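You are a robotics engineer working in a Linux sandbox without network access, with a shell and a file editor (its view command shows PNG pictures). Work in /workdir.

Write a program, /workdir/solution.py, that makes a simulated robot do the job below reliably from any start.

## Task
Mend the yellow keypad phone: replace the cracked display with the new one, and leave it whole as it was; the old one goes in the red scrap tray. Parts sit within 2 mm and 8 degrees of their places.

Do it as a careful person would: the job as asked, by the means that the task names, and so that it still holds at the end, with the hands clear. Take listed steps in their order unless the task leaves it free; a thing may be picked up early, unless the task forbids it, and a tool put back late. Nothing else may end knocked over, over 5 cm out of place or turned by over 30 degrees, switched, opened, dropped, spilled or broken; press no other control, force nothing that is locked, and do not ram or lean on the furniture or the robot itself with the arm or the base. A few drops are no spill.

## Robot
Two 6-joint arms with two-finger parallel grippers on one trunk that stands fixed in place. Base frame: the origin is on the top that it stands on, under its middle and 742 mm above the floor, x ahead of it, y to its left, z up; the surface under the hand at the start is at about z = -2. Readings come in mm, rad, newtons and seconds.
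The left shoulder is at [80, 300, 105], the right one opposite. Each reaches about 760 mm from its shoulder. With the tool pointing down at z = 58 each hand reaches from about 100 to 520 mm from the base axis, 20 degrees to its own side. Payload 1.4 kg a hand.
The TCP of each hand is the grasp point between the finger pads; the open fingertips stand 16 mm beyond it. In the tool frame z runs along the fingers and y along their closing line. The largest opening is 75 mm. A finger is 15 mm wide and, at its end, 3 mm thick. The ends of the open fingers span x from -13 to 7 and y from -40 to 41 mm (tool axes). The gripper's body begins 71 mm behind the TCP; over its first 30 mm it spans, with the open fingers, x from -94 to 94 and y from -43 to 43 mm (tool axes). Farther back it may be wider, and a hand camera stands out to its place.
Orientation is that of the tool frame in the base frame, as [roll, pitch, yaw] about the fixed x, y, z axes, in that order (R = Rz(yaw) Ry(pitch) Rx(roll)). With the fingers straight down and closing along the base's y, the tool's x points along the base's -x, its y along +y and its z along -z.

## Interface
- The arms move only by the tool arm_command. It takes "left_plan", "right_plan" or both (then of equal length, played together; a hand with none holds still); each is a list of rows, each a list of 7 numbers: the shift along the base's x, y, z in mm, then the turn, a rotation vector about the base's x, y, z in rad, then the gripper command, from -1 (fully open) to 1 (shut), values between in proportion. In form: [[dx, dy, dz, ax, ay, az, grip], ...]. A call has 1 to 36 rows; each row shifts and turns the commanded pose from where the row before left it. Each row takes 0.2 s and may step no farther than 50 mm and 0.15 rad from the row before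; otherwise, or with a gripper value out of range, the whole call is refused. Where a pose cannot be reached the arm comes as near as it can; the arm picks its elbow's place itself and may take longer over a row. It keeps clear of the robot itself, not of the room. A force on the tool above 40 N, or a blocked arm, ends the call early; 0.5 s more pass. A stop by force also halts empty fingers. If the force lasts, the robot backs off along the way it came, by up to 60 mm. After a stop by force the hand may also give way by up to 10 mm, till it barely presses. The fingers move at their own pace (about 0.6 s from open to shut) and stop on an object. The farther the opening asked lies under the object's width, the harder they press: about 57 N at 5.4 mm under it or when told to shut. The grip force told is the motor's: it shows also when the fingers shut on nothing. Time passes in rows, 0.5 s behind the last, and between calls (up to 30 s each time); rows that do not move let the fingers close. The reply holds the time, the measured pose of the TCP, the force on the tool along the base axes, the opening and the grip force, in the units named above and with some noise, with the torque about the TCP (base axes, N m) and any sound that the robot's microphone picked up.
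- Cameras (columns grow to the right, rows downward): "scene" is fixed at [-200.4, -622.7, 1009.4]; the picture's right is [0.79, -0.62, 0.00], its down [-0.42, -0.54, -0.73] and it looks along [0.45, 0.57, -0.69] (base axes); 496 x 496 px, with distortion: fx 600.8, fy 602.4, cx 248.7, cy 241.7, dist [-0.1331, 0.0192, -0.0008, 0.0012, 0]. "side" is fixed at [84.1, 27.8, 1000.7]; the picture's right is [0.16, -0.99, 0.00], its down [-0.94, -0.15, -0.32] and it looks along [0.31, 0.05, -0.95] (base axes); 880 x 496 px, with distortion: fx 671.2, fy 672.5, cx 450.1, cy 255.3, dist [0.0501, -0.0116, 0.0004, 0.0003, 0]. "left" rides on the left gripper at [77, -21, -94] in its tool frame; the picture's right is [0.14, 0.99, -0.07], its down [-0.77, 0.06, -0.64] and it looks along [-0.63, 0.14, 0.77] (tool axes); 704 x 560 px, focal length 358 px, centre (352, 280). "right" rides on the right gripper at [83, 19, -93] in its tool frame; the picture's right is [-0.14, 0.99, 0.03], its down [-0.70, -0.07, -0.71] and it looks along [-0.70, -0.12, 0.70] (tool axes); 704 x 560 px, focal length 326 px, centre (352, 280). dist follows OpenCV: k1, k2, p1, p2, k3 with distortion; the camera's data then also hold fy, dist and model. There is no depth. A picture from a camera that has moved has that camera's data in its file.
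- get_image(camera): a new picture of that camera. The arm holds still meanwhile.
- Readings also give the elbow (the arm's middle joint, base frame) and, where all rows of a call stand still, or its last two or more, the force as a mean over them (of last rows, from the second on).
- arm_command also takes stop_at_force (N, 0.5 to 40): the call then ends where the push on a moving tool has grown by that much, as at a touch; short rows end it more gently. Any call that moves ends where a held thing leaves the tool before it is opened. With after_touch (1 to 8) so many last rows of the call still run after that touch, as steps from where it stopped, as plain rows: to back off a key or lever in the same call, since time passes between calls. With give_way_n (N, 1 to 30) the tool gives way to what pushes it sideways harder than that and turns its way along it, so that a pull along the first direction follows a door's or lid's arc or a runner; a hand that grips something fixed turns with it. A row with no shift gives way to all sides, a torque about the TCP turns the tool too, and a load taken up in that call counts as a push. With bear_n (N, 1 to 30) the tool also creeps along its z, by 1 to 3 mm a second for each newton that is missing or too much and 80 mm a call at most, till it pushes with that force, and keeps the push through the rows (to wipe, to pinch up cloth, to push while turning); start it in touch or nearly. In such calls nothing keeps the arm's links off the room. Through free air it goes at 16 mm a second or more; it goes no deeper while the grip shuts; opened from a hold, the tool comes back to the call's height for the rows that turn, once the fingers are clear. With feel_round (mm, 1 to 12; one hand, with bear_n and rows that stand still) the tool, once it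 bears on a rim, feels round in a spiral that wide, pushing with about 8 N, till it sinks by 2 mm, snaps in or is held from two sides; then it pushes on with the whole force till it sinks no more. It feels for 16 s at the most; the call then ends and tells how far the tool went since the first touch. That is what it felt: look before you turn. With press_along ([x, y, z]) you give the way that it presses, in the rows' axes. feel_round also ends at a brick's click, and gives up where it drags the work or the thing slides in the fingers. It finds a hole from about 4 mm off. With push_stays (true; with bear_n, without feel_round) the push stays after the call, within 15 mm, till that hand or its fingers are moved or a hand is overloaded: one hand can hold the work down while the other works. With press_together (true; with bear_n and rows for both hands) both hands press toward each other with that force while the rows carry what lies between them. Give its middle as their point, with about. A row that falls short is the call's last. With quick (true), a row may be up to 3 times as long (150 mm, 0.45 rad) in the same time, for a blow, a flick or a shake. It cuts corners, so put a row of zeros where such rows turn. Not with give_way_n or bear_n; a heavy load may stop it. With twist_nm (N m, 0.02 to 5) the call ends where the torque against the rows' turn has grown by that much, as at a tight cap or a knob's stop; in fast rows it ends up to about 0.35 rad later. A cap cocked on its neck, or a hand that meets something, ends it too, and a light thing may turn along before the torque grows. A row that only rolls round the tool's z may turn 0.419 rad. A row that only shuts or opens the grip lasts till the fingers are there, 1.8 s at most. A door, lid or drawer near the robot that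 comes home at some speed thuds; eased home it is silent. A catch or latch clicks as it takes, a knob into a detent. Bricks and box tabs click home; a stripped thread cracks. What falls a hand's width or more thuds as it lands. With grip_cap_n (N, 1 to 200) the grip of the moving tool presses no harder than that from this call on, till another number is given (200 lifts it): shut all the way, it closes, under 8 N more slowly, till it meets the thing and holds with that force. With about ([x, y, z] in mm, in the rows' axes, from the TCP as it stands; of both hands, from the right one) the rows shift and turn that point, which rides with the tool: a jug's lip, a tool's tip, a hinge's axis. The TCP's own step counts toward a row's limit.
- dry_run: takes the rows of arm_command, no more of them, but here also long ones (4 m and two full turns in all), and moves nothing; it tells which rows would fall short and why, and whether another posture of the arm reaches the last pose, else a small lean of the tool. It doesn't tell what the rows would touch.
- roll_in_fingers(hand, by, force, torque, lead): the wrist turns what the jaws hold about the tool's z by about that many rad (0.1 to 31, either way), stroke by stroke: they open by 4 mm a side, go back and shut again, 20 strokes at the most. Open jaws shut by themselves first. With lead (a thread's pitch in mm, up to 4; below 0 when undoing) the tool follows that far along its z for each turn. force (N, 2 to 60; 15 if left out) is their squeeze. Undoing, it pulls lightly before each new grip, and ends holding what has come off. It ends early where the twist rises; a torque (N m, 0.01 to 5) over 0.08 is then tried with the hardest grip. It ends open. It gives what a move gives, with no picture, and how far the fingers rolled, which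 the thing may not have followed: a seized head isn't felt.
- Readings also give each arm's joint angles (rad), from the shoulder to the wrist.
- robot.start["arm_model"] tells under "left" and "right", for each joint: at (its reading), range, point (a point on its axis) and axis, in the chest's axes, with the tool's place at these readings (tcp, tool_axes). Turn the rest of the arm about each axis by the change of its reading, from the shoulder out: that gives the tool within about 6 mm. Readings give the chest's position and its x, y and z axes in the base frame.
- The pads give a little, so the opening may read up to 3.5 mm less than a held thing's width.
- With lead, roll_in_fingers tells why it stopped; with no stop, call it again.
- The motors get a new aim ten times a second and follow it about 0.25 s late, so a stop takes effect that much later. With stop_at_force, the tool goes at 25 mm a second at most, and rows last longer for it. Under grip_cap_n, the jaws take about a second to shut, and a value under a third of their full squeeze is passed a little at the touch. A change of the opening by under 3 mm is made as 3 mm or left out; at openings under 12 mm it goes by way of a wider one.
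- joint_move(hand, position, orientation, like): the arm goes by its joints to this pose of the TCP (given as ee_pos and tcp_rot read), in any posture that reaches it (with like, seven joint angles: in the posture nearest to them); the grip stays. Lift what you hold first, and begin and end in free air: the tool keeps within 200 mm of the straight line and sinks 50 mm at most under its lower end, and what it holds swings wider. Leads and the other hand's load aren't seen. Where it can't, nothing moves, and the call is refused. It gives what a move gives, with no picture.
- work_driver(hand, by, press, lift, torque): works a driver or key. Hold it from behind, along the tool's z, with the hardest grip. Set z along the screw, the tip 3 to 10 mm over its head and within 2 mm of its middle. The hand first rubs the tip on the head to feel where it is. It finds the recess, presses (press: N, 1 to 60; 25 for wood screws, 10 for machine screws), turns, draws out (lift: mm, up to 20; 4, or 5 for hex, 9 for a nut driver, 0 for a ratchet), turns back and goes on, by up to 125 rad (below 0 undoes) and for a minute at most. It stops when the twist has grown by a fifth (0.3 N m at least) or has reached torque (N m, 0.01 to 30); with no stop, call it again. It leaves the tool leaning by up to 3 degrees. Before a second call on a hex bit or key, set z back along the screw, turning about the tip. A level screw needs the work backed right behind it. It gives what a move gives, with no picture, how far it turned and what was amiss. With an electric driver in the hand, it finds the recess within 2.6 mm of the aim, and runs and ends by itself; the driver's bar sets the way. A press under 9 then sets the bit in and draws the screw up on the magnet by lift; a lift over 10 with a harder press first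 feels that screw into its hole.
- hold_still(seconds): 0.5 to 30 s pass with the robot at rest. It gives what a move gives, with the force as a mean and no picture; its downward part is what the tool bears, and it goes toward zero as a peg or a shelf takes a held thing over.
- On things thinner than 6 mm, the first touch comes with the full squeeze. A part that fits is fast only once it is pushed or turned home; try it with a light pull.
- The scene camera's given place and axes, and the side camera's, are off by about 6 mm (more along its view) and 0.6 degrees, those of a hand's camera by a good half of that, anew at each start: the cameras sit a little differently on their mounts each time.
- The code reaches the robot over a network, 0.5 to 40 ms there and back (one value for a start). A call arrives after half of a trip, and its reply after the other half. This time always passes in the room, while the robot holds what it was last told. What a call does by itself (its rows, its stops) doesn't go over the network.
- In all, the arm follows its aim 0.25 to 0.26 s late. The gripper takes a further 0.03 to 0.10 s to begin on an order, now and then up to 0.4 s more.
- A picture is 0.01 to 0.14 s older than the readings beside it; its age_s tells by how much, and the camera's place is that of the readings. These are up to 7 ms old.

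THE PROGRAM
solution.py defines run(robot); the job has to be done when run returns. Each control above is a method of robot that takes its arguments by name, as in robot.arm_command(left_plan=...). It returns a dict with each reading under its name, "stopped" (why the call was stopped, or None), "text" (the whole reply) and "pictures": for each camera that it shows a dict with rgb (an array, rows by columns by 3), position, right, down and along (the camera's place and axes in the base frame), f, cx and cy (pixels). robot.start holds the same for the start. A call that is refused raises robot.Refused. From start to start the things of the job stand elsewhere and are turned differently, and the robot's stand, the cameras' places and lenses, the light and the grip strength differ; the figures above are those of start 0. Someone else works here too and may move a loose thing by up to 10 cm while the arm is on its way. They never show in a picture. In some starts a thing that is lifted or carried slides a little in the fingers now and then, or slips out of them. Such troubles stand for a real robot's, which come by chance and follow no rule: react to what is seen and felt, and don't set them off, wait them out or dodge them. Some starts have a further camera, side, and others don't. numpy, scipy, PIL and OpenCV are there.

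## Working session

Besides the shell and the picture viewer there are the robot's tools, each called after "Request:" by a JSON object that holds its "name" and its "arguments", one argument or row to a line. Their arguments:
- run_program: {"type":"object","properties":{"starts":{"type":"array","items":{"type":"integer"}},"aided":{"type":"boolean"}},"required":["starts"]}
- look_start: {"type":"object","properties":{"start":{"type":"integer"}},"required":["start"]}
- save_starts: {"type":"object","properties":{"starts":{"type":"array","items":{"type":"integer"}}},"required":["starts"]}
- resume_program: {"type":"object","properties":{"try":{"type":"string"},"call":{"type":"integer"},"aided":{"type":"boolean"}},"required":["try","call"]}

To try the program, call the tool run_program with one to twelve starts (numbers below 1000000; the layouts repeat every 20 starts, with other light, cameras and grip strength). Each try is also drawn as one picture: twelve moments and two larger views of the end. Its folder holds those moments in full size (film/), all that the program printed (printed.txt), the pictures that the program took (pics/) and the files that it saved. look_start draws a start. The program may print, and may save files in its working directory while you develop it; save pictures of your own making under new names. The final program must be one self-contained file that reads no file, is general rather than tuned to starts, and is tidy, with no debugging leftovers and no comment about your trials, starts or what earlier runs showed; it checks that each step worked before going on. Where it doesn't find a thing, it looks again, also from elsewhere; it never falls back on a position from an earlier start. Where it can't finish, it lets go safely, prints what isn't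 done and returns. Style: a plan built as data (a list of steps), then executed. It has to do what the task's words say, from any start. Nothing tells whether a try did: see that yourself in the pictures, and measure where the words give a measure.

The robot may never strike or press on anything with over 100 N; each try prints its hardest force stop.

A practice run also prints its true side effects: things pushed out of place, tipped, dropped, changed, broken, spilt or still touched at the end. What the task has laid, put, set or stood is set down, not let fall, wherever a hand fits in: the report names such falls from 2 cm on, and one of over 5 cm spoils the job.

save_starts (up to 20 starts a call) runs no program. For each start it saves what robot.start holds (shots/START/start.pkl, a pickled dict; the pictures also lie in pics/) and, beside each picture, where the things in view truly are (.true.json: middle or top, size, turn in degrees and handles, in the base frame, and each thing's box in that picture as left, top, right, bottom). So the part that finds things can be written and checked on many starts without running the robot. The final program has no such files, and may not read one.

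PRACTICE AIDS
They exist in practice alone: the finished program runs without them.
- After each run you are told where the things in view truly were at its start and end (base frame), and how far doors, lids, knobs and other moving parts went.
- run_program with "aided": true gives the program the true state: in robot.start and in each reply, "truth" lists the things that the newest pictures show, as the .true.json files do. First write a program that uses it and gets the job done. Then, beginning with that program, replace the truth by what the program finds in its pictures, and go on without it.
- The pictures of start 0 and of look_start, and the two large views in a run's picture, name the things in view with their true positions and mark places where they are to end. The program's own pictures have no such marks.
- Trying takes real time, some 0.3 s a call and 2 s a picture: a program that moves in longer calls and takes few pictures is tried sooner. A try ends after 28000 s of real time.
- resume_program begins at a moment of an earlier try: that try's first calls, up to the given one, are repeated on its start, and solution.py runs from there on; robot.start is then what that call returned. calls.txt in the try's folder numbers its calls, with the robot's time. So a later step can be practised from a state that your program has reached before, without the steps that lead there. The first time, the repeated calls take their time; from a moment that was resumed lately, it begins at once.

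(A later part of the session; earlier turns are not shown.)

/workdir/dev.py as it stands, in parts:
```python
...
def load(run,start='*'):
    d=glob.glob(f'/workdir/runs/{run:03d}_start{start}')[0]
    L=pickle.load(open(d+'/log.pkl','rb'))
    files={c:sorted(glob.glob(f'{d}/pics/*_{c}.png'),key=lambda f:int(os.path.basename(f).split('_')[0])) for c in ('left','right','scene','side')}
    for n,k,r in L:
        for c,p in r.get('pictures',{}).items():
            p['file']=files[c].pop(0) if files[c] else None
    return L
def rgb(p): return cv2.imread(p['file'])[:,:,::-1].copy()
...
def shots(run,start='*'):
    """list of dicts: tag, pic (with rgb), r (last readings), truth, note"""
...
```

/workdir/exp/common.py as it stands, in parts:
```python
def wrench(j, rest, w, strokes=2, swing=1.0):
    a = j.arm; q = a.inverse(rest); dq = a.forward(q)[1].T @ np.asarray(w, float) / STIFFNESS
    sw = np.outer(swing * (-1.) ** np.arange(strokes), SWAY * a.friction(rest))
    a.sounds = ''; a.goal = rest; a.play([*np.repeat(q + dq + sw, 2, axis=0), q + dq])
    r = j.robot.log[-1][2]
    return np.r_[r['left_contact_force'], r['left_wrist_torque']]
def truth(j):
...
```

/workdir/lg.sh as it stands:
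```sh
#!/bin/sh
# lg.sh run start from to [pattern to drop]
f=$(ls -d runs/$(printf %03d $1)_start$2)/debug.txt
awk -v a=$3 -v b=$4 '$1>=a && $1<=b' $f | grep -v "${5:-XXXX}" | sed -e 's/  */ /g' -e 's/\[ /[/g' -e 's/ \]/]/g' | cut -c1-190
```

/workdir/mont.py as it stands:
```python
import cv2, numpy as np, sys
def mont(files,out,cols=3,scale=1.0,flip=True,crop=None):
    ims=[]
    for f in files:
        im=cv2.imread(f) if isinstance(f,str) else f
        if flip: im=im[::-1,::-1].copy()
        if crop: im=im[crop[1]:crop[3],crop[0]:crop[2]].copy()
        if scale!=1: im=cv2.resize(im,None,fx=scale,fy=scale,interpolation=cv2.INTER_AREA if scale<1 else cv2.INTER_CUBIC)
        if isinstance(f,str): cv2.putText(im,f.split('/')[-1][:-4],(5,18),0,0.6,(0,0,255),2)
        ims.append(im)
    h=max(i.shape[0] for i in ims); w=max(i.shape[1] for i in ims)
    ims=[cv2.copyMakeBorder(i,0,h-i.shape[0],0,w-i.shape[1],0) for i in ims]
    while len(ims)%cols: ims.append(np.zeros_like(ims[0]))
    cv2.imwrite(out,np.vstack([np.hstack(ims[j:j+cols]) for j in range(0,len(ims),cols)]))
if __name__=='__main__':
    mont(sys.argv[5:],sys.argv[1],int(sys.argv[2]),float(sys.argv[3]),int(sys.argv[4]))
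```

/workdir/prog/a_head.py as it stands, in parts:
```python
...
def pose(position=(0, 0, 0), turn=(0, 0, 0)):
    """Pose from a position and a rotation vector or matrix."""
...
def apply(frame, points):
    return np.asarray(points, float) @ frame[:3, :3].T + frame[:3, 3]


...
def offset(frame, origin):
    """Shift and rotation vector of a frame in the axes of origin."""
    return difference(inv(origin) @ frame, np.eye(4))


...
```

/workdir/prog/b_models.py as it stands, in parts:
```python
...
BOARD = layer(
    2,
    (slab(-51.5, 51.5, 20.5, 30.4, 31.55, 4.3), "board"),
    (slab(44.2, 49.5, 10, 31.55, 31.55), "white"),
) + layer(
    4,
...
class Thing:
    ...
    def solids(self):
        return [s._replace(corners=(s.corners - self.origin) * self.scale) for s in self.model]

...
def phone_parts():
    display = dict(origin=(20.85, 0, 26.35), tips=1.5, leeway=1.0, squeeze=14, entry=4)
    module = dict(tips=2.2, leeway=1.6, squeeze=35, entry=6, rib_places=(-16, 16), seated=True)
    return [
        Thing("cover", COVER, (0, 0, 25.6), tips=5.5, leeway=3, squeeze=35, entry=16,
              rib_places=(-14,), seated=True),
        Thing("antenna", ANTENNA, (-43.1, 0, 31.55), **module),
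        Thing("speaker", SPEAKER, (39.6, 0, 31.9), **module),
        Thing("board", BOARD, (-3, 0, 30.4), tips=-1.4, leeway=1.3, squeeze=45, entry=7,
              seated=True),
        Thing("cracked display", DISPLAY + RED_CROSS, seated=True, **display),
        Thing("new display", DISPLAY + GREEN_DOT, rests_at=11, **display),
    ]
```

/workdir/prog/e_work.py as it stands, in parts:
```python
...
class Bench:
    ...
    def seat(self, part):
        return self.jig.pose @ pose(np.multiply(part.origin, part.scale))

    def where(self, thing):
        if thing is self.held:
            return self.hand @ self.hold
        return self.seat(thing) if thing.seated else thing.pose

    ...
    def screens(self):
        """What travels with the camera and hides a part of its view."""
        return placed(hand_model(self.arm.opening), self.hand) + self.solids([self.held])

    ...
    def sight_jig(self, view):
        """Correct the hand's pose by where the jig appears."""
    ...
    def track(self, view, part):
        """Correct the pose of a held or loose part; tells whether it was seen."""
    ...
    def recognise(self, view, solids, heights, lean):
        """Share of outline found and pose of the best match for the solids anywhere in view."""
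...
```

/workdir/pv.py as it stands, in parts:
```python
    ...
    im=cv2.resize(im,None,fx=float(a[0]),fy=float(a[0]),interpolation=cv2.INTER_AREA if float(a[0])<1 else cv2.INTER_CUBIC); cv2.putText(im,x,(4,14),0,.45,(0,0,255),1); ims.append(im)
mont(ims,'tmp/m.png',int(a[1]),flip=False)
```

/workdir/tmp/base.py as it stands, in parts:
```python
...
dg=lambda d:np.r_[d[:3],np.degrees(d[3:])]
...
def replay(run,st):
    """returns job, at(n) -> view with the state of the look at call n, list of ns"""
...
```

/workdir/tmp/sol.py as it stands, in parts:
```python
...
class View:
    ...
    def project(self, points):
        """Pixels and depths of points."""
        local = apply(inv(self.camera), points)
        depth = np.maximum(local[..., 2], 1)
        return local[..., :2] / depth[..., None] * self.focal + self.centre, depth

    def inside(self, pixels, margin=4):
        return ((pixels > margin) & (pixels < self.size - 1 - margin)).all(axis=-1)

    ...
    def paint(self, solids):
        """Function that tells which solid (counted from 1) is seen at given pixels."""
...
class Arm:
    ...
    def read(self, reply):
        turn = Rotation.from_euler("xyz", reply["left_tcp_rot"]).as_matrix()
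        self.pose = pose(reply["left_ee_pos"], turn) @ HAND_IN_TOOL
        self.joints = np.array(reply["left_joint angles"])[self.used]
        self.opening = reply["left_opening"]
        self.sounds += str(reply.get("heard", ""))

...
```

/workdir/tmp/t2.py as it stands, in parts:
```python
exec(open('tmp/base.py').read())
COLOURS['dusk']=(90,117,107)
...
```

Request:
{"name": "run_program", "arguments": {
  "starts": [10],
  "aided": true
}}

```text
start 10: the program ran to its end; ended at 353 s after 186 calls; force stops 0; side effects: none; picture: runs/029_start10/film.png
truly, at the start (base frame, mm): new display middle [371.0, -52.0, 12.0], turned -88.0 degrees; keypad phone front middle [311.0, 95.0, 29.0], turned -91.0 degrees; yellow phone cover middle [311.0, 95.0, 34.0], turned -91.0 degrees; red scrap tray top [407.0, 255.0, 2.0], turned -97.0 degrees; front camera middle [428.0, -280.0, 13.0], turned -91.0 degrees; large shield middle [365.0, -283.0, 12.0], turned -91.0 degrees; red scrap tray middle [407.0, 255.0, 9.0], turned -97.0 degrees; phone earpiece middle [427.0, -323.0, 12.0], turned -91.0 degrees; headphone jack middle [429.0, -239.0, 13.0], turned -91.0 degrees; small shield middle [366.0, -236.0, 12.0], turned -91.0 degrees; small main board middle [364.0, -348.0, 12.0], turned -91.0 degrees; rear camera middle [426.0, -366.0, 13.0], turned -91.0 degrees; sim reader middle [297.0, -279.0, 12.0], turned -91.0 degrees; blue parts mat middle [307.0, -300.0, 4.0], turned -91.0 degrees; memory card reader middle [298.0, -236.0, 12.0], turned -91.0 degrees; vibration motor middle [239.0, -278.0, 12.0], turned -91.0 degrees
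truly, at the end (base frame, mm): new display middle [371.0, -52.0, 12.0], turned -88.0 degrees; keypad phone front middle [311.0, 95.0, 29.0], turned -91.0 degrees; yellow phone cover middle [311.0, 95.0, 34.0], turned -91.0 degrees; red scrap tray top [407.0, 255.0, 2.0], turned -97.0 degrees; front camera middle [428.0, -280.0, 13.0], turned -91.0 degrees; large shield middle [365.0, -283.0, 12.0], turned -91.0 degrees; phone earpiece middle [427.0, -323.0, 12.0], turned -91.0 degrees; headphone jack middle [429.0, -239.0, 13.0], turned -91.0 degrees; small shield middle [366.0, -236.0, 12.0], turned -91.0 degrees; small main board middle [364.0, -348.0, 12.0], turned -91.0 degrees; rear camera middle [426.0, -366.0, 13.0], turned -91.0 degrees; red scrap tray middle [407.0, 255.0, 9.0], turned -97.0 degrees; sim reader middle [297.0, -279.0, 12.0], turned -91.0 degrees; blue parts mat middle [307.0, -300.0, 4.0], turned -91.0 degrees; memory card reader middle [298.0, -236.0, 12.0], turned -91.0 degrees; vibration motor middle [239.0, -278.0, 12.0], turned -91.0 degrees
far [0.45 0.85 0.75 1.54 1.57 0.45]
  still [  0.8  13.1  -5.7 -71.9   0.1   2.7  17.1  -8.4  -6.8] [0. 0. 0. 0. 0. 0. 0. 0. 0.]
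  decay [ -1.8   0.2 -10.8 -71.9  -1.7  -2.8  18.9  -8.7  -0. ] [ 1.6  4.9 14.9  0.   1.1  2.3  2.8  1.3  2.7]
  1.2x2 [  7.4  13.8 -28.  -71.9   0.3   2.5  20.  -13.4  -1.9] [1.5 4.6 7.2 0.  1.1 2.1 1.4 0.5 1.2]
  1.5x2 [  8.5  27.2 -31.6 -71.9   3.2   7.8  20.2 -13.6  -6.9] [ 1.8 12.  19.   0.   0.7  2.1  3.3  1.8  2.6]
  1.5x4 [  7.6  26.5 -19.7 -71.7   9.   12.5  18.5 -11.5  -9.4] [ 3.4  9.4 19.7  0.6  1.9  2.7  3.9  1.6  1.8]
  1.5x1 [  4.  -15.3  12.2 -70.9   1.4   4.3  13.9  -8.5   1.4] [ 1.7  4.8 12.2  1.   1.1  2.4  2.3  1.3  1.5]
  3x2 [  3.9   6.2   9.5 -69.9  26.1  19.5  15.5  -5.2  -7.7] [ 3.5  9.5 13.4  1.3  1.5  2.8  2.6  1.7  2.3]
  ramp [ 10.9  14.2  11.9 -69.1  26.9  20.2  13.3  -7.3 -11.4] [ 2.8 10.7 12.3  1.3  1.   2.4  2.3  1.6  2.2]
  edge [ 31.8  32.1  21.3 -73.9  30.1  33.    7.7 -14.5 -21.2] [0.  0.  3.3 0.  3.3 2.5 1.  0.  0.7]
[32. 20. 20. 20. 20. 20. 20. 20. 20. 20. 20. 20.]
mid [0.44 0.27 1.66 1.22 1.57 0.44]
  still [ 1.9 -4.  -3.6 12.2  0.1 -0.1 -2.2  0.7  2.2] [0. 0. 0. 0. 0. 0. 0. 0. 0.]
  decay [ 0.6 -2.9  6.2 -0.1  0.3 -0.8 -1.7  0.6 -0.5] [1.4 1.9 4.1 2.1 0.6 1.8 0.5 0.7 0.7]
  1.2x2 [ 7.   4.6  0.2  2.9  3.4  2.9 -1.7 -0.8 -1.5] [1.  2.2 3.5 2.6 1.2 1.8 0.5 0.4 0.4]
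  1.5x2 [  8.9  20.5 -12.3   9.6   6.3   5.2  -0.3  -1.8  -3. ] [1.5 2.9 3.1 1.3 2.  1.4 0.6 0.4 0.4]
  1.5x4 [  5.4  26.2 -17.4  19.    9.1   7.7  -0.6  -0.   -3. ] [1.  1.8 2.8 2.4 2.7 1.9 0.6 0.6 0.6]
  1.5x1 [-3.9 10.2 -9.5  7.4 -4.1 -7.5  0.6  0.5 -0.5] [1.3 0.9 1.9 2.  1.2 1.7 0.7 0.4 0.3]
  3x2 [ -1.8  36.1 -28.8  34.4  21.1   9.9   0.4   4.2  -3.1] [1.8 2.7 3.6 3.  1.7 1.3 0.7 0.9 0.5]
  ramp [ -2.8  36.  -25.7  32.4  20.8   6.4   0.1   4.8  -3.8] [1.8 3.5 4.7 3.1 1.7 2.7 0.5 0.4 0.5]
  edge [ 15.9  53.  -36.4  38.8  23.   18.9  -1.7  -0.5  -5.8] [0.  0.  0.8 4.4 3.9 3.  0.5 0.9 0.4]
[-34. -37. -37. -37. -37. -37. -37. -37. -37. -37. -37. -37.]
```

```bash
cd /workdir && cat > tmp/t3.py <<'EOF'
exec(open('tmp/base.py').read())
np.set_printoptions(precision=1)
for run,st in ((27,8),(26,0),(27,7),(27,10)):
    j,at,ns=replay(run,st); L=[x for x in j.log[1:] if x[0]!='note']; p=j.parts['new display']
    for N in [int(l.split()[0]) for l in open(f'runs/{run:03d}_start{st}/debug.txt') if 'misfit new' in l][:3]:
        n0=max(n for n in ns if n<N); v=at(n0); j.sight_jig(v); j.track(v,p); print(st,N,'hold',dg(offset(inv(j.hold),pose())),'hover',dg(offset(j.where(p),j.seat(p))))
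        for n in range(n0+1,n0+6):
            x=L[n-1][2]; j.arm.read(x); print('   ',dg(offset(j.where(p),j.seat(p))),j.jig.pose[:3,:3].T@x['left_contact_force'])
EOF
python tmp/t3.py
```

```text
8 246 hold [ 0.5  0.2  0.8  0.1 -0.4 -0.1] hover [ 2.9 -2.5  5.6 -2.5 -3.   0. ]
    [ 2.3 -2.9  2.4 -2.8 -3.1  0. ] [0.5 1.1 2.4]
    [ 0.7  0.9  2.7 -4.3 -4.5  0.3] [-0.8 -1.1  1.9]
    [ 0.7  0.5  1.4 -1.8 -1.4  0.1] [ 1.  -1.5  2.4]
    [ 0.5 -0.6  1.1 -0.   0.1  0. ] [0.4 0.2 2.1]
    [ 0.5 -0.5  1.1 -0.   0.1  0. ] [ 1.  -0.6  1.4]
8 274 hold [0.8 0.2 1.5 0.1 3.  0.1] hover [ 2.6 -2.5  5.9 -2.5 -3.1 -0.1]
    [ 2.4 -3.4  1.4 -2.6 -3.2 -0. ] [ 0.5 -0.2  0.2]
    [ 0.6  1.1  1.6 -4.3 -4.5  0.2] [ 0.  -0.7  1. ]
    [ 0.1  1.5  1.1 -1.6 -1.4  0.2] [ 1.9 -1.7  1.9]
    [-0.1  0.1  0.5 -0.  -0.3 -0.2] [0.4 0.7 2. ]
    [-0.3  0.2  0.6 -0.  -0.2 -0.2] [0.5 0.4 0.9]
8 317 hold [ 0.5  0.2  1.7 -0.   3.   0. ] hover [ 2.6 -2.4  6.2 -2.5 -3.1  0.1]
    [ 2.  -3.   1.2 -2.6 -3.  -0.3] [0.5 1.  0.5]
    [-0.3  0.7  1.5 -4.  -4.3  0. ] [ 1.9 -0.3  0.1]
    [-0.7  1.5  1.2 -1.8 -1.2  0.1] [ 0.4 -1.1  1.2]
    [-0.5  0.2  0.1 -0.  -0.1 -0.2] [-2.6  1.  -0.1]
    [-0.6  0.1  0.1 -0.1 -0.1 -0.2] [-2.   1.1 -0.3]
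0 242 hold [ 0.2 -0.1  1.3  0.3 -0.3  0.1] hover [ 2.3 -2.2  5.8 -2.4 -3.1  0.1]
    [ 2.3 -1.9  0.7 -2.4 -3.  -0.1] [-0.6  0.1  1.2]
    [-0.1  1.4  1.3 -4.2 -4.2 -0.1] [ 1.9 -2.3  0.5]
    [ 0.1  1.6  0.5 -1.7 -1.6  0.1] [ 1.8 -1.1  1.2]
    [ 0.2  0.1  0.3  0.  -0.3 -0.1] [-1.1 -1.   1.1]
    [ 0.   2.   0.5  0.6 -0.3 -0.2] [-1.2  0.6  1. ]
7 220 hold [-0.8  0.1  1.   0.1 -3.1 -0.1] hover [ 2.9 -2.2  6.6 -2.5 -3.1 -0. ]
    [ 2.8 -2.1  1.4 -2.8 -3.  -0.2] [0.2 0.6 0.8]
    [ 1.2  1.3  2.1 -4.3 -4.5  0.2] [-0.5 -0.8  0.2]
    [-0.5  0.7  0.6 -2.  -1.2 -0.1] [0.4 0.7 0.9]
    [-0.1  0.1  0.3 -0.3 -0.1 -0. ] [ 1.4 -1.1  1.1]
    [ 0.2 -2.9  0.6 -1.1 -0.1  0. ] [ 0.3 -1.8  0.9]
10 279 hold [ 0.3  0.1  1.1 -0.4 -0.1 -0. ] hover [ 3.2 -2.6  7.4 -2.5 -2.8  0. ]
    [ 0.5 -1.7  1.2 -2.7 -2.9 -0.1] [ 0.  -0.8  2.1]
    [-0.5  1.4  2.6 -4.3 -4.3  0.3] [-0.4 -0.8  0.3]
    [-1.7  1.2 -0.  -1.7 -1.3  0.1] [ 1.1 -0.4 -0.1]
    [-0.3 -0.3 -1.  -0.  -0.1 -0.1] [-0.3 -0.6  0.7]
    [-0.2 -0.4 -1.  -0.  -0.1 -0.1] [ 1.8 -1.4  0.9]
```

```bash
cd /workdir && for r in 012 013 014 015 016 017 018 019 020 021 022; do echo -n "$r:$(ls runs/${r}_start0/pics/*left.png 2>/dev/null| wc -l) "; done; python - <<'EOF'
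from dev import *
for r in range(12,23):
    try: print(r,[s['tag'] for s in shots(r,0)])
    except Exception as e: print(r,e)
EOF
```

```text
012:11 013:39 014:15 015:17 016:14 017:34 018:17 019:23 020:23 021:61 022:59 12 ['', 'g', 'up32', 'up35', 'up38', 'up41', 'up44', 'up48', 'up52', 'up58', 'up70']
13 ['', '', '', '', 'g', '', '', '', '', '', '', '', 'up', '', '', '', 'parked', '', '', '', '', 'g', '', '', '', '', '', '', '', 'up', '', '', '', 'parked', '', '', '', '', '']
14 ['', '', '', '', 'g', '', '', '', '', '', '', '', 'up', '', 'up']
15 ['', '', '', '', 'g', '', '', '', '', '', '', '', '', '', 'up', '', 'up']
16 ['', '', '', '', '', 'down', 'parked', 'p', '', '', '', '', '', '']
17 ['', '', '', '', 'down', 'g', '', '', '', '', '', 'up', '', '', '', '', 'above', 'in 0 0', '', '', 'above', 'in 1 0', '', '', 'above', 'in 2 0', '', '', 'above', 'in 0 1', '', '', 'above', 'in 0 2']
18 ['start', '', '', 'on 1 0', 'felt', '', '', 'on 0 1', 'felt', '', '', 'on -1 -1', 'felt', '', '', 'on 2 1', 'felt']
19 ['start', '', '', 'above 0 0', '', '', '', 'in', 'above 1 1', '', '', '', 'in', 'above -1 -1', '', '', '', 'in', 'above 1 -1', '', '', '', 'in']
20 ['', 'rel', '', '', '', '', '', 'g', '', '', '', 'above', 'on', 'press', 'press', 'press', 'press', 'press', 'press', 'press', 'rel', '', 'end']
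21 ['', '', 'press', 'press', 'press', 'press', 'press', 'press', 'press', 'press', 'press', 'press', 'press', 'press', 'done', '', '', '', '', 'g', '', '', '', 'above', 'on', 'press', 'press', 'press', 'press', 'press', 'press', 'press', 'press', 'press', 'press', 'press', 'press', 'rel', '', '', '', '', 'g', '', '', '', 'above', 'on', 'press', 'press', 'press', 'press', 'press', 'press', 'press', 'press', 'press', 'press', 'press', 'press', 'rel']
22 ['', '', '', 'g', '', '', '', 'on (2, 0)', '  to (6, 0)', '  to (0, 6)', '  to (-6, 0)', '  to (0, -6)', '', '', 'on (0, 2)', '  to (6, 0)', '  to (0, 6)', '  to (-6, 0)', '  to (0, -6)', '', '', 'on (-3, 0)', '  to (6, 0)', '  to (0, 6)', '  to (-6, 0)', '  to (0, -6)', '', '', 'on (3, 3)', '  to (6, 0)', '  to (0, 6)', '  to (-6, 0)', '  to (0, -6)', '', '', 'press', 'press', 'press', 'press', '', '', '', '', 'g', '', '', '', 'above', 'on', 'on', 'on', 'on', 'press', 'press', 'press', 'press', 'press', 'rel', 'end']
```

```bash
cd /workdir && cat > tmp/t3.py <<'EOF'
exec(open('tmp/base.py').read())
best=[]
for run,st in ((26,0),(26,1),(27,2),(27,4),(27,7),(27,8),(27,10)):
    j,at,ns=replay(run,st)
    for n in ns:
        v=at(n); a,b=j.parts['new display'],j.parts['cracked display']
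        if a.seated or b.seated: continue
        S=j.seat(a); u,d=v.project(apply(S,[(x,y,0) for x in np.linspace(-24,24,9) for y in np.linspace(-20,20,9)]))
        vis=(v.inside(u)&(v.paint(j.screens()+j.solids([a,b]))(u)==0)).mean(); best.append((vis/d.mean()**2*1e4,vis,d.mean(),run,st,n,u.mean(0),v.rgb))
best.sort(key=lambda b:-b[0]); ims=[]
for b in best[:3]:
    print(b[:6]); h=int(34*350/b[2]); im=cv2.getRectSubPix(b[7][:,:,::-1].copy(),(2*h,2*h),tuple(map(float,b[6]))); ims.append((255*(cv2.resize(im,(400,400),interpolation=cv2.INTER_CUBIC)/255.)**.5).astype(np.uint8))
mont(ims,'tmp/m.png',3)
EOF
python tmp/t3.py
```

```text
(np.float64(0.46017839076245987), np.float64(0.9753086419753086), np.float64(145.58208188615288), 27, 7, 175)
(np.float64(0.4472831245775721), np.float64(0.9876543209876543), np.float64(148.59740576145862), 26, 1, 194)
(np.float64(0.44635793942140223), np.float64(0.9876543209876543), np.float64(148.75132813566844), 26, 1, 196)
```

View /workdir/tmp/m.png

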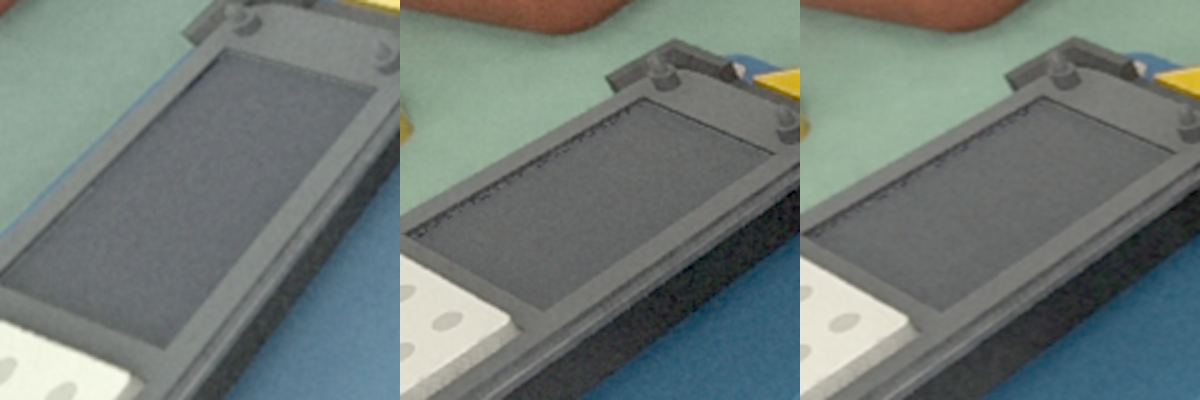

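```bash
cd /workdir && cat >> tmp/base.py <<'EOF'
def plan(v,F,k,z,xr,yr,s=7,gamma=.6):
    """rectified view of plane z (nominal jig coords) of frame F (jig-like origin); x up, y left"""
    xs=np.arange(xr[1],xr[0],-1/s); ys=np.arange(yr[1],yr[0],-1/s); Y,X=np.meshgrid(ys,xs)
    u=v.project(apply(F,np.dstack([X,Y,0*X+z])*k))[0].astype(np.float32)
    im=cv2.remap(v.rgb[:,:,::-1].copy(),u,None,cv2.INTER_CUBIC); im=(255*(im/255.)**gamma).astype(np.uint8)
    for x in range(int(np.ceil(xr[0]/10))*10,int(xr[1]),10):
        cv2.putText(im,str(x),(0,int((xr[1]-x)*s)+4),0,.4,(0,0,255))
        for y in range(int(np.ceil(yr[0]/10))*10,int(yr[1]),10): cv2.drawMarker(im,(int((yr[1]-y)*s),int((xr[1]-x)*s)),(0,0,255),cv2.MARKER_CROSS,5)
    return im
EOF
cat > tmp/t3.py <<'EOF'
exec(open('tmp/base.py').read())
j,at,ns=replay(27,3); ims=[]; p=j.parts['board']; v=at(147); k=p.scale; O=pose(-np.array(p.origin)*k)
p.model=p.model[3:]; print(j.track(v,p),dg(offset(inv(j.hold),pose()))); F=j.where(p)@O; print('cam',offset(v.camera,F)[:3]/k); ims.append(plan(v,F,k,35.5,(-42,35),(-27,27)))
v=at(155); p.fallen=True; print(j.track(v,p)); F=p.pose@O; print('cam',offset(v.camera,F)[:3]/k); ims.append(plan(v,F,k,35.5,(-42,35),(-27,27)))
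v=at(181); p.model=BOARD[:2]; s,f=j.recognise(v,p.solids,(0,6),.15); print(s); F=f@O; ims.append(plan(v,F,k,31.55,(-55,55),(-27,27),5))
mont(ims,'tmp/m.png',3,flip=False)
EOF
python tmp/t3.py
```

```text
False [ 0.01  0.1  -2.    0.07  0.07 -0.12]
cam [-78.42 -15.57 136.61]
False
cam [-78.88 -14.68 153.26]
0.4805194805194805
```

View /workdir/tmp/m.png

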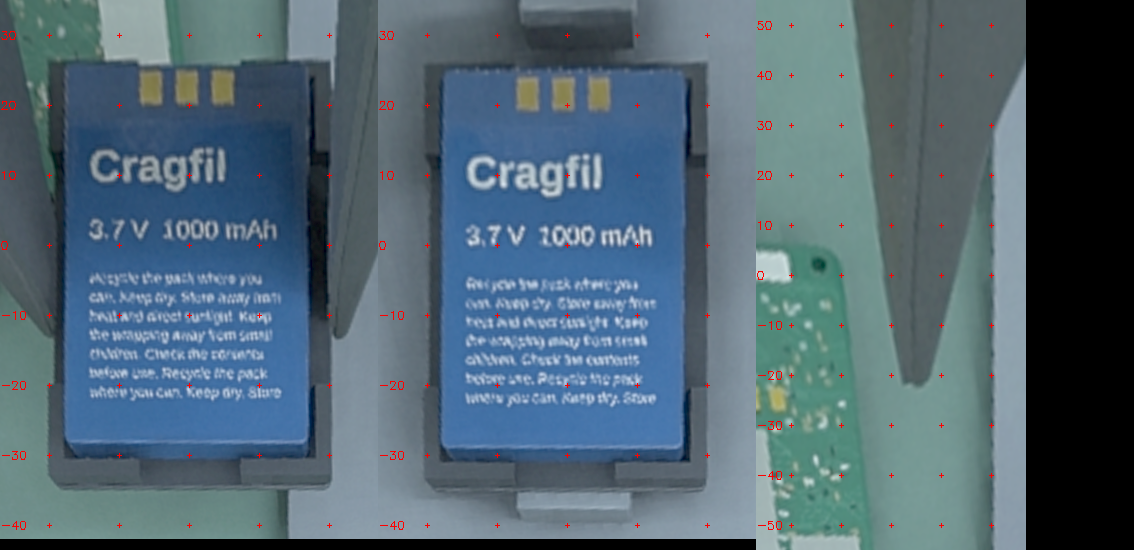

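```bash
cd /workdir && N=$(grep -m1 "== snap_on antenna" runs/027_start4/debug.txt | awk '{print $1}'); ./lg.sh 27 4 $((N+6)) $((N+75)) "settle\|travel" | cut -c1-140 | head -48; echo; N=$(grep -m1 "left the tool" runs/027_start2/debug.txt | awk '{print $1}'); ./lg.sh 27 2 $((N-16)) $((N+14)) "settle" | cut -c1-140; cat > tmp/t3.py <<'EOF'
exec(open('tmp/base.py').read())
ims=[]
for st in (2,3,4,6,8,9):
    b=[k['bare'] for n,k,x in load(27,st) if n=='note' and k['tag']=='map'][0]; im=np.dstack([b.T[::-1,::-1]*200]*3).astype(np.uint8).copy(); cv2.circle(im,(110,110),2,(0,0,255)); ims.append(im[30:])
mont(ims,'tmp/m.png',3,1.4,flip=False)
EOF
python tmp/t3.py
```

```text
346 730 see [0.99] hand-part [0.99 -0.75 14.69 -0.21 -0.15 0.21]
348 736 see [1.0] hand-part [-0.41 0.55 1.14 0.09 0.13 -0.19]
350 740 see [1.0] hand-part [-0.23 -0.53 1.31 -0.09 0.02 0.19]
351 741 grip 0 40.6
352 741 see [0.98] hand-part [-0.28 -0.06 1.35 -0.09 0.02 0.11]
352 741 lift antenna
355 746 see [0.97] hold [0.03 -0. 0.99 -0.08 -0.35 0.1]
359 752 see [0.96, 1.0] hold [0.25 0.05 0.76 -0.06 -0.7 0.12] seat [0.45 -0.33 12.87 0.21 0.38 0.03]
362 761 see [0.97, 1.0] hold [0.33 0.08 0.61 -0.01 -0.47 0.13] seat [-0.26 -1.26 7.82 -0.04 -0.27 -0.36]
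364 766 see [0.97, 1.0] hold [0.37 0.08 0.58 0.03 -0.58 0.15] seat [-0.38 0.79 6.18 -0.04 0.11 -0.07]
364 766 place table [-120. 0.]
367 770 place table [-120. 0.]
369 771 place table [-120. 0.]
371 772 place table [-120. 0.]
373 774 place table [-120. 0.]
375 775 !! MISHAP no place stays free for the antenna [0.99]
375 775 recover
377 779 == snap_on antenna
377 779 hover antenna
378 779 see [0.99] hold [0.06 0.03 0.88 0.13 0.05 0.19]
381 783 see [0.97, 1.0] hold [0.3 0.07 0.64 0.15 -0.38 0.23] seat [-0.77 1.79 9.75 0.27 0.75 0.29]
384 793 see [0.97, 1.0] hold [0.36 0.09 0.58 0.17 -0.47 0.26] seat [0.38 -0.09 7.18 -0.02 -0.08 0.]
384 793 place table [-120. 0.]
387 797 place table [-120. 0.]
389 798 place table [-120. 0.]
391 800 place table [-120. 0.]
393 801 place table [-120. 0.]
395 803 !! MISHAP no place stays free for the antenna [0.99]
395 803 recover
397 807 == snap_on antenna
397 807 hover antenna
398 807 see [0.99] hold [0.06 0.02 0.96 0.21 -0.39 0.29]
401 811 see [0.97, 1.0] hold [0.28 0.07 0.67 0.24 -0.45 0.3] seat [-0.52 1.65 11.57 -0.03 0.32 -0.18]
404 820 see [0.97, 1.0] hold [0.36 0.09 0.58 0.27 -0.51 0.32] seat [-0.17 -1.03 6.73 -0.08 0.31 -0.14]
406 825 see [0.97, 1.0] hold [0.37 0.1 0.58 0.3 -0.59 0.34] seat [-0.07 -0.37 5.76 -0.16 0.08 -0.14]
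406 825 place table [-120. 0.]
409 829 place table [-120. 0.]
411 830 set_down

188 384 see [1.0] hand-part [-2.86 -1.92 8.67 0.58 -9.64 -0.07]
190 389 see [1.0] hand-part [4.35 -2.11 19.03 -0.59 -11.38 -0.1]
192 393 see [1.0] hand-part [-3.96 1.19 12.27 0.2 -9.77 0.07]
194 398 see [1.0] hand-part [0.69 0.75 14. -0.07 -10.46 0.1]
196 404 see [1.0] hand-part [-0.59 0.87 0.97 0.04 -10.29 -0.03]
197 406 grip 0 32.7
198 406 see [1.0] hand-part [-0.4 0.14 0.82 0.04 -10.29 0.]
198 406 lift new display
201 411 see [1.0] hold [-0.61 0.11 0.99 0.04 -10.11 0.01]
201 411 place table [-180. 30.]
202 412 travel [428. -9. 37.] 9 [3.56 -4.76 6.03 -0.78 -1.03 -0.07]
203 416 HEARD None stopped in row 12 (left hand): the held thing left the tool; the commanded pose is now the measured one [0.3, 0.2, 0.8]
203 416 !! MISHAP the arm stopped (stopped in row 12 (left hand): the held thing left the tool; the commanded pose is now the measured one) 
203 416 recover
205 420 == lay_in new display
205 420 hover new display
205 420 grasp new display
206 421 grip 44.3 44.5
206 421 approach new display
207 423 travel [297. 75. 44.] 4 [1.8 -1.53 0.91 -0.4 -0.13 0.11]
208 423 LOST new display [0.38, 0.39]
208 423 spot new display 0.99 [0.38, 0.39, 0.98, 0.58, 0.15, 0.15, 0.19, 0.14, 0.99, 0.57, 0.2, 0.2, 0.19, 0.06, 0.88, 0.36, 0.16, 0.24, 0.0
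209 431 travel [322. 62. 44.] 4 [2.55 -1.97 0.41 -0.32 -0.13 0.17]
211 432 travel [323. 61. 12.] 7 [2.89 -0.56 3.09 -0.1 -0.15 -0.06]
213 438 see [0.99] hand-part [2.88 -1.87 11.96 0.27 -1.04 -0.5]
215 442 see [0.99] hand-part [2.26 -2.18 11.46 -0.36 -0.1 -0.09]
217 447 see [0.99] hand-part [-0.68 -1.79 12.49 -0.18 -0.04 0.04]
```

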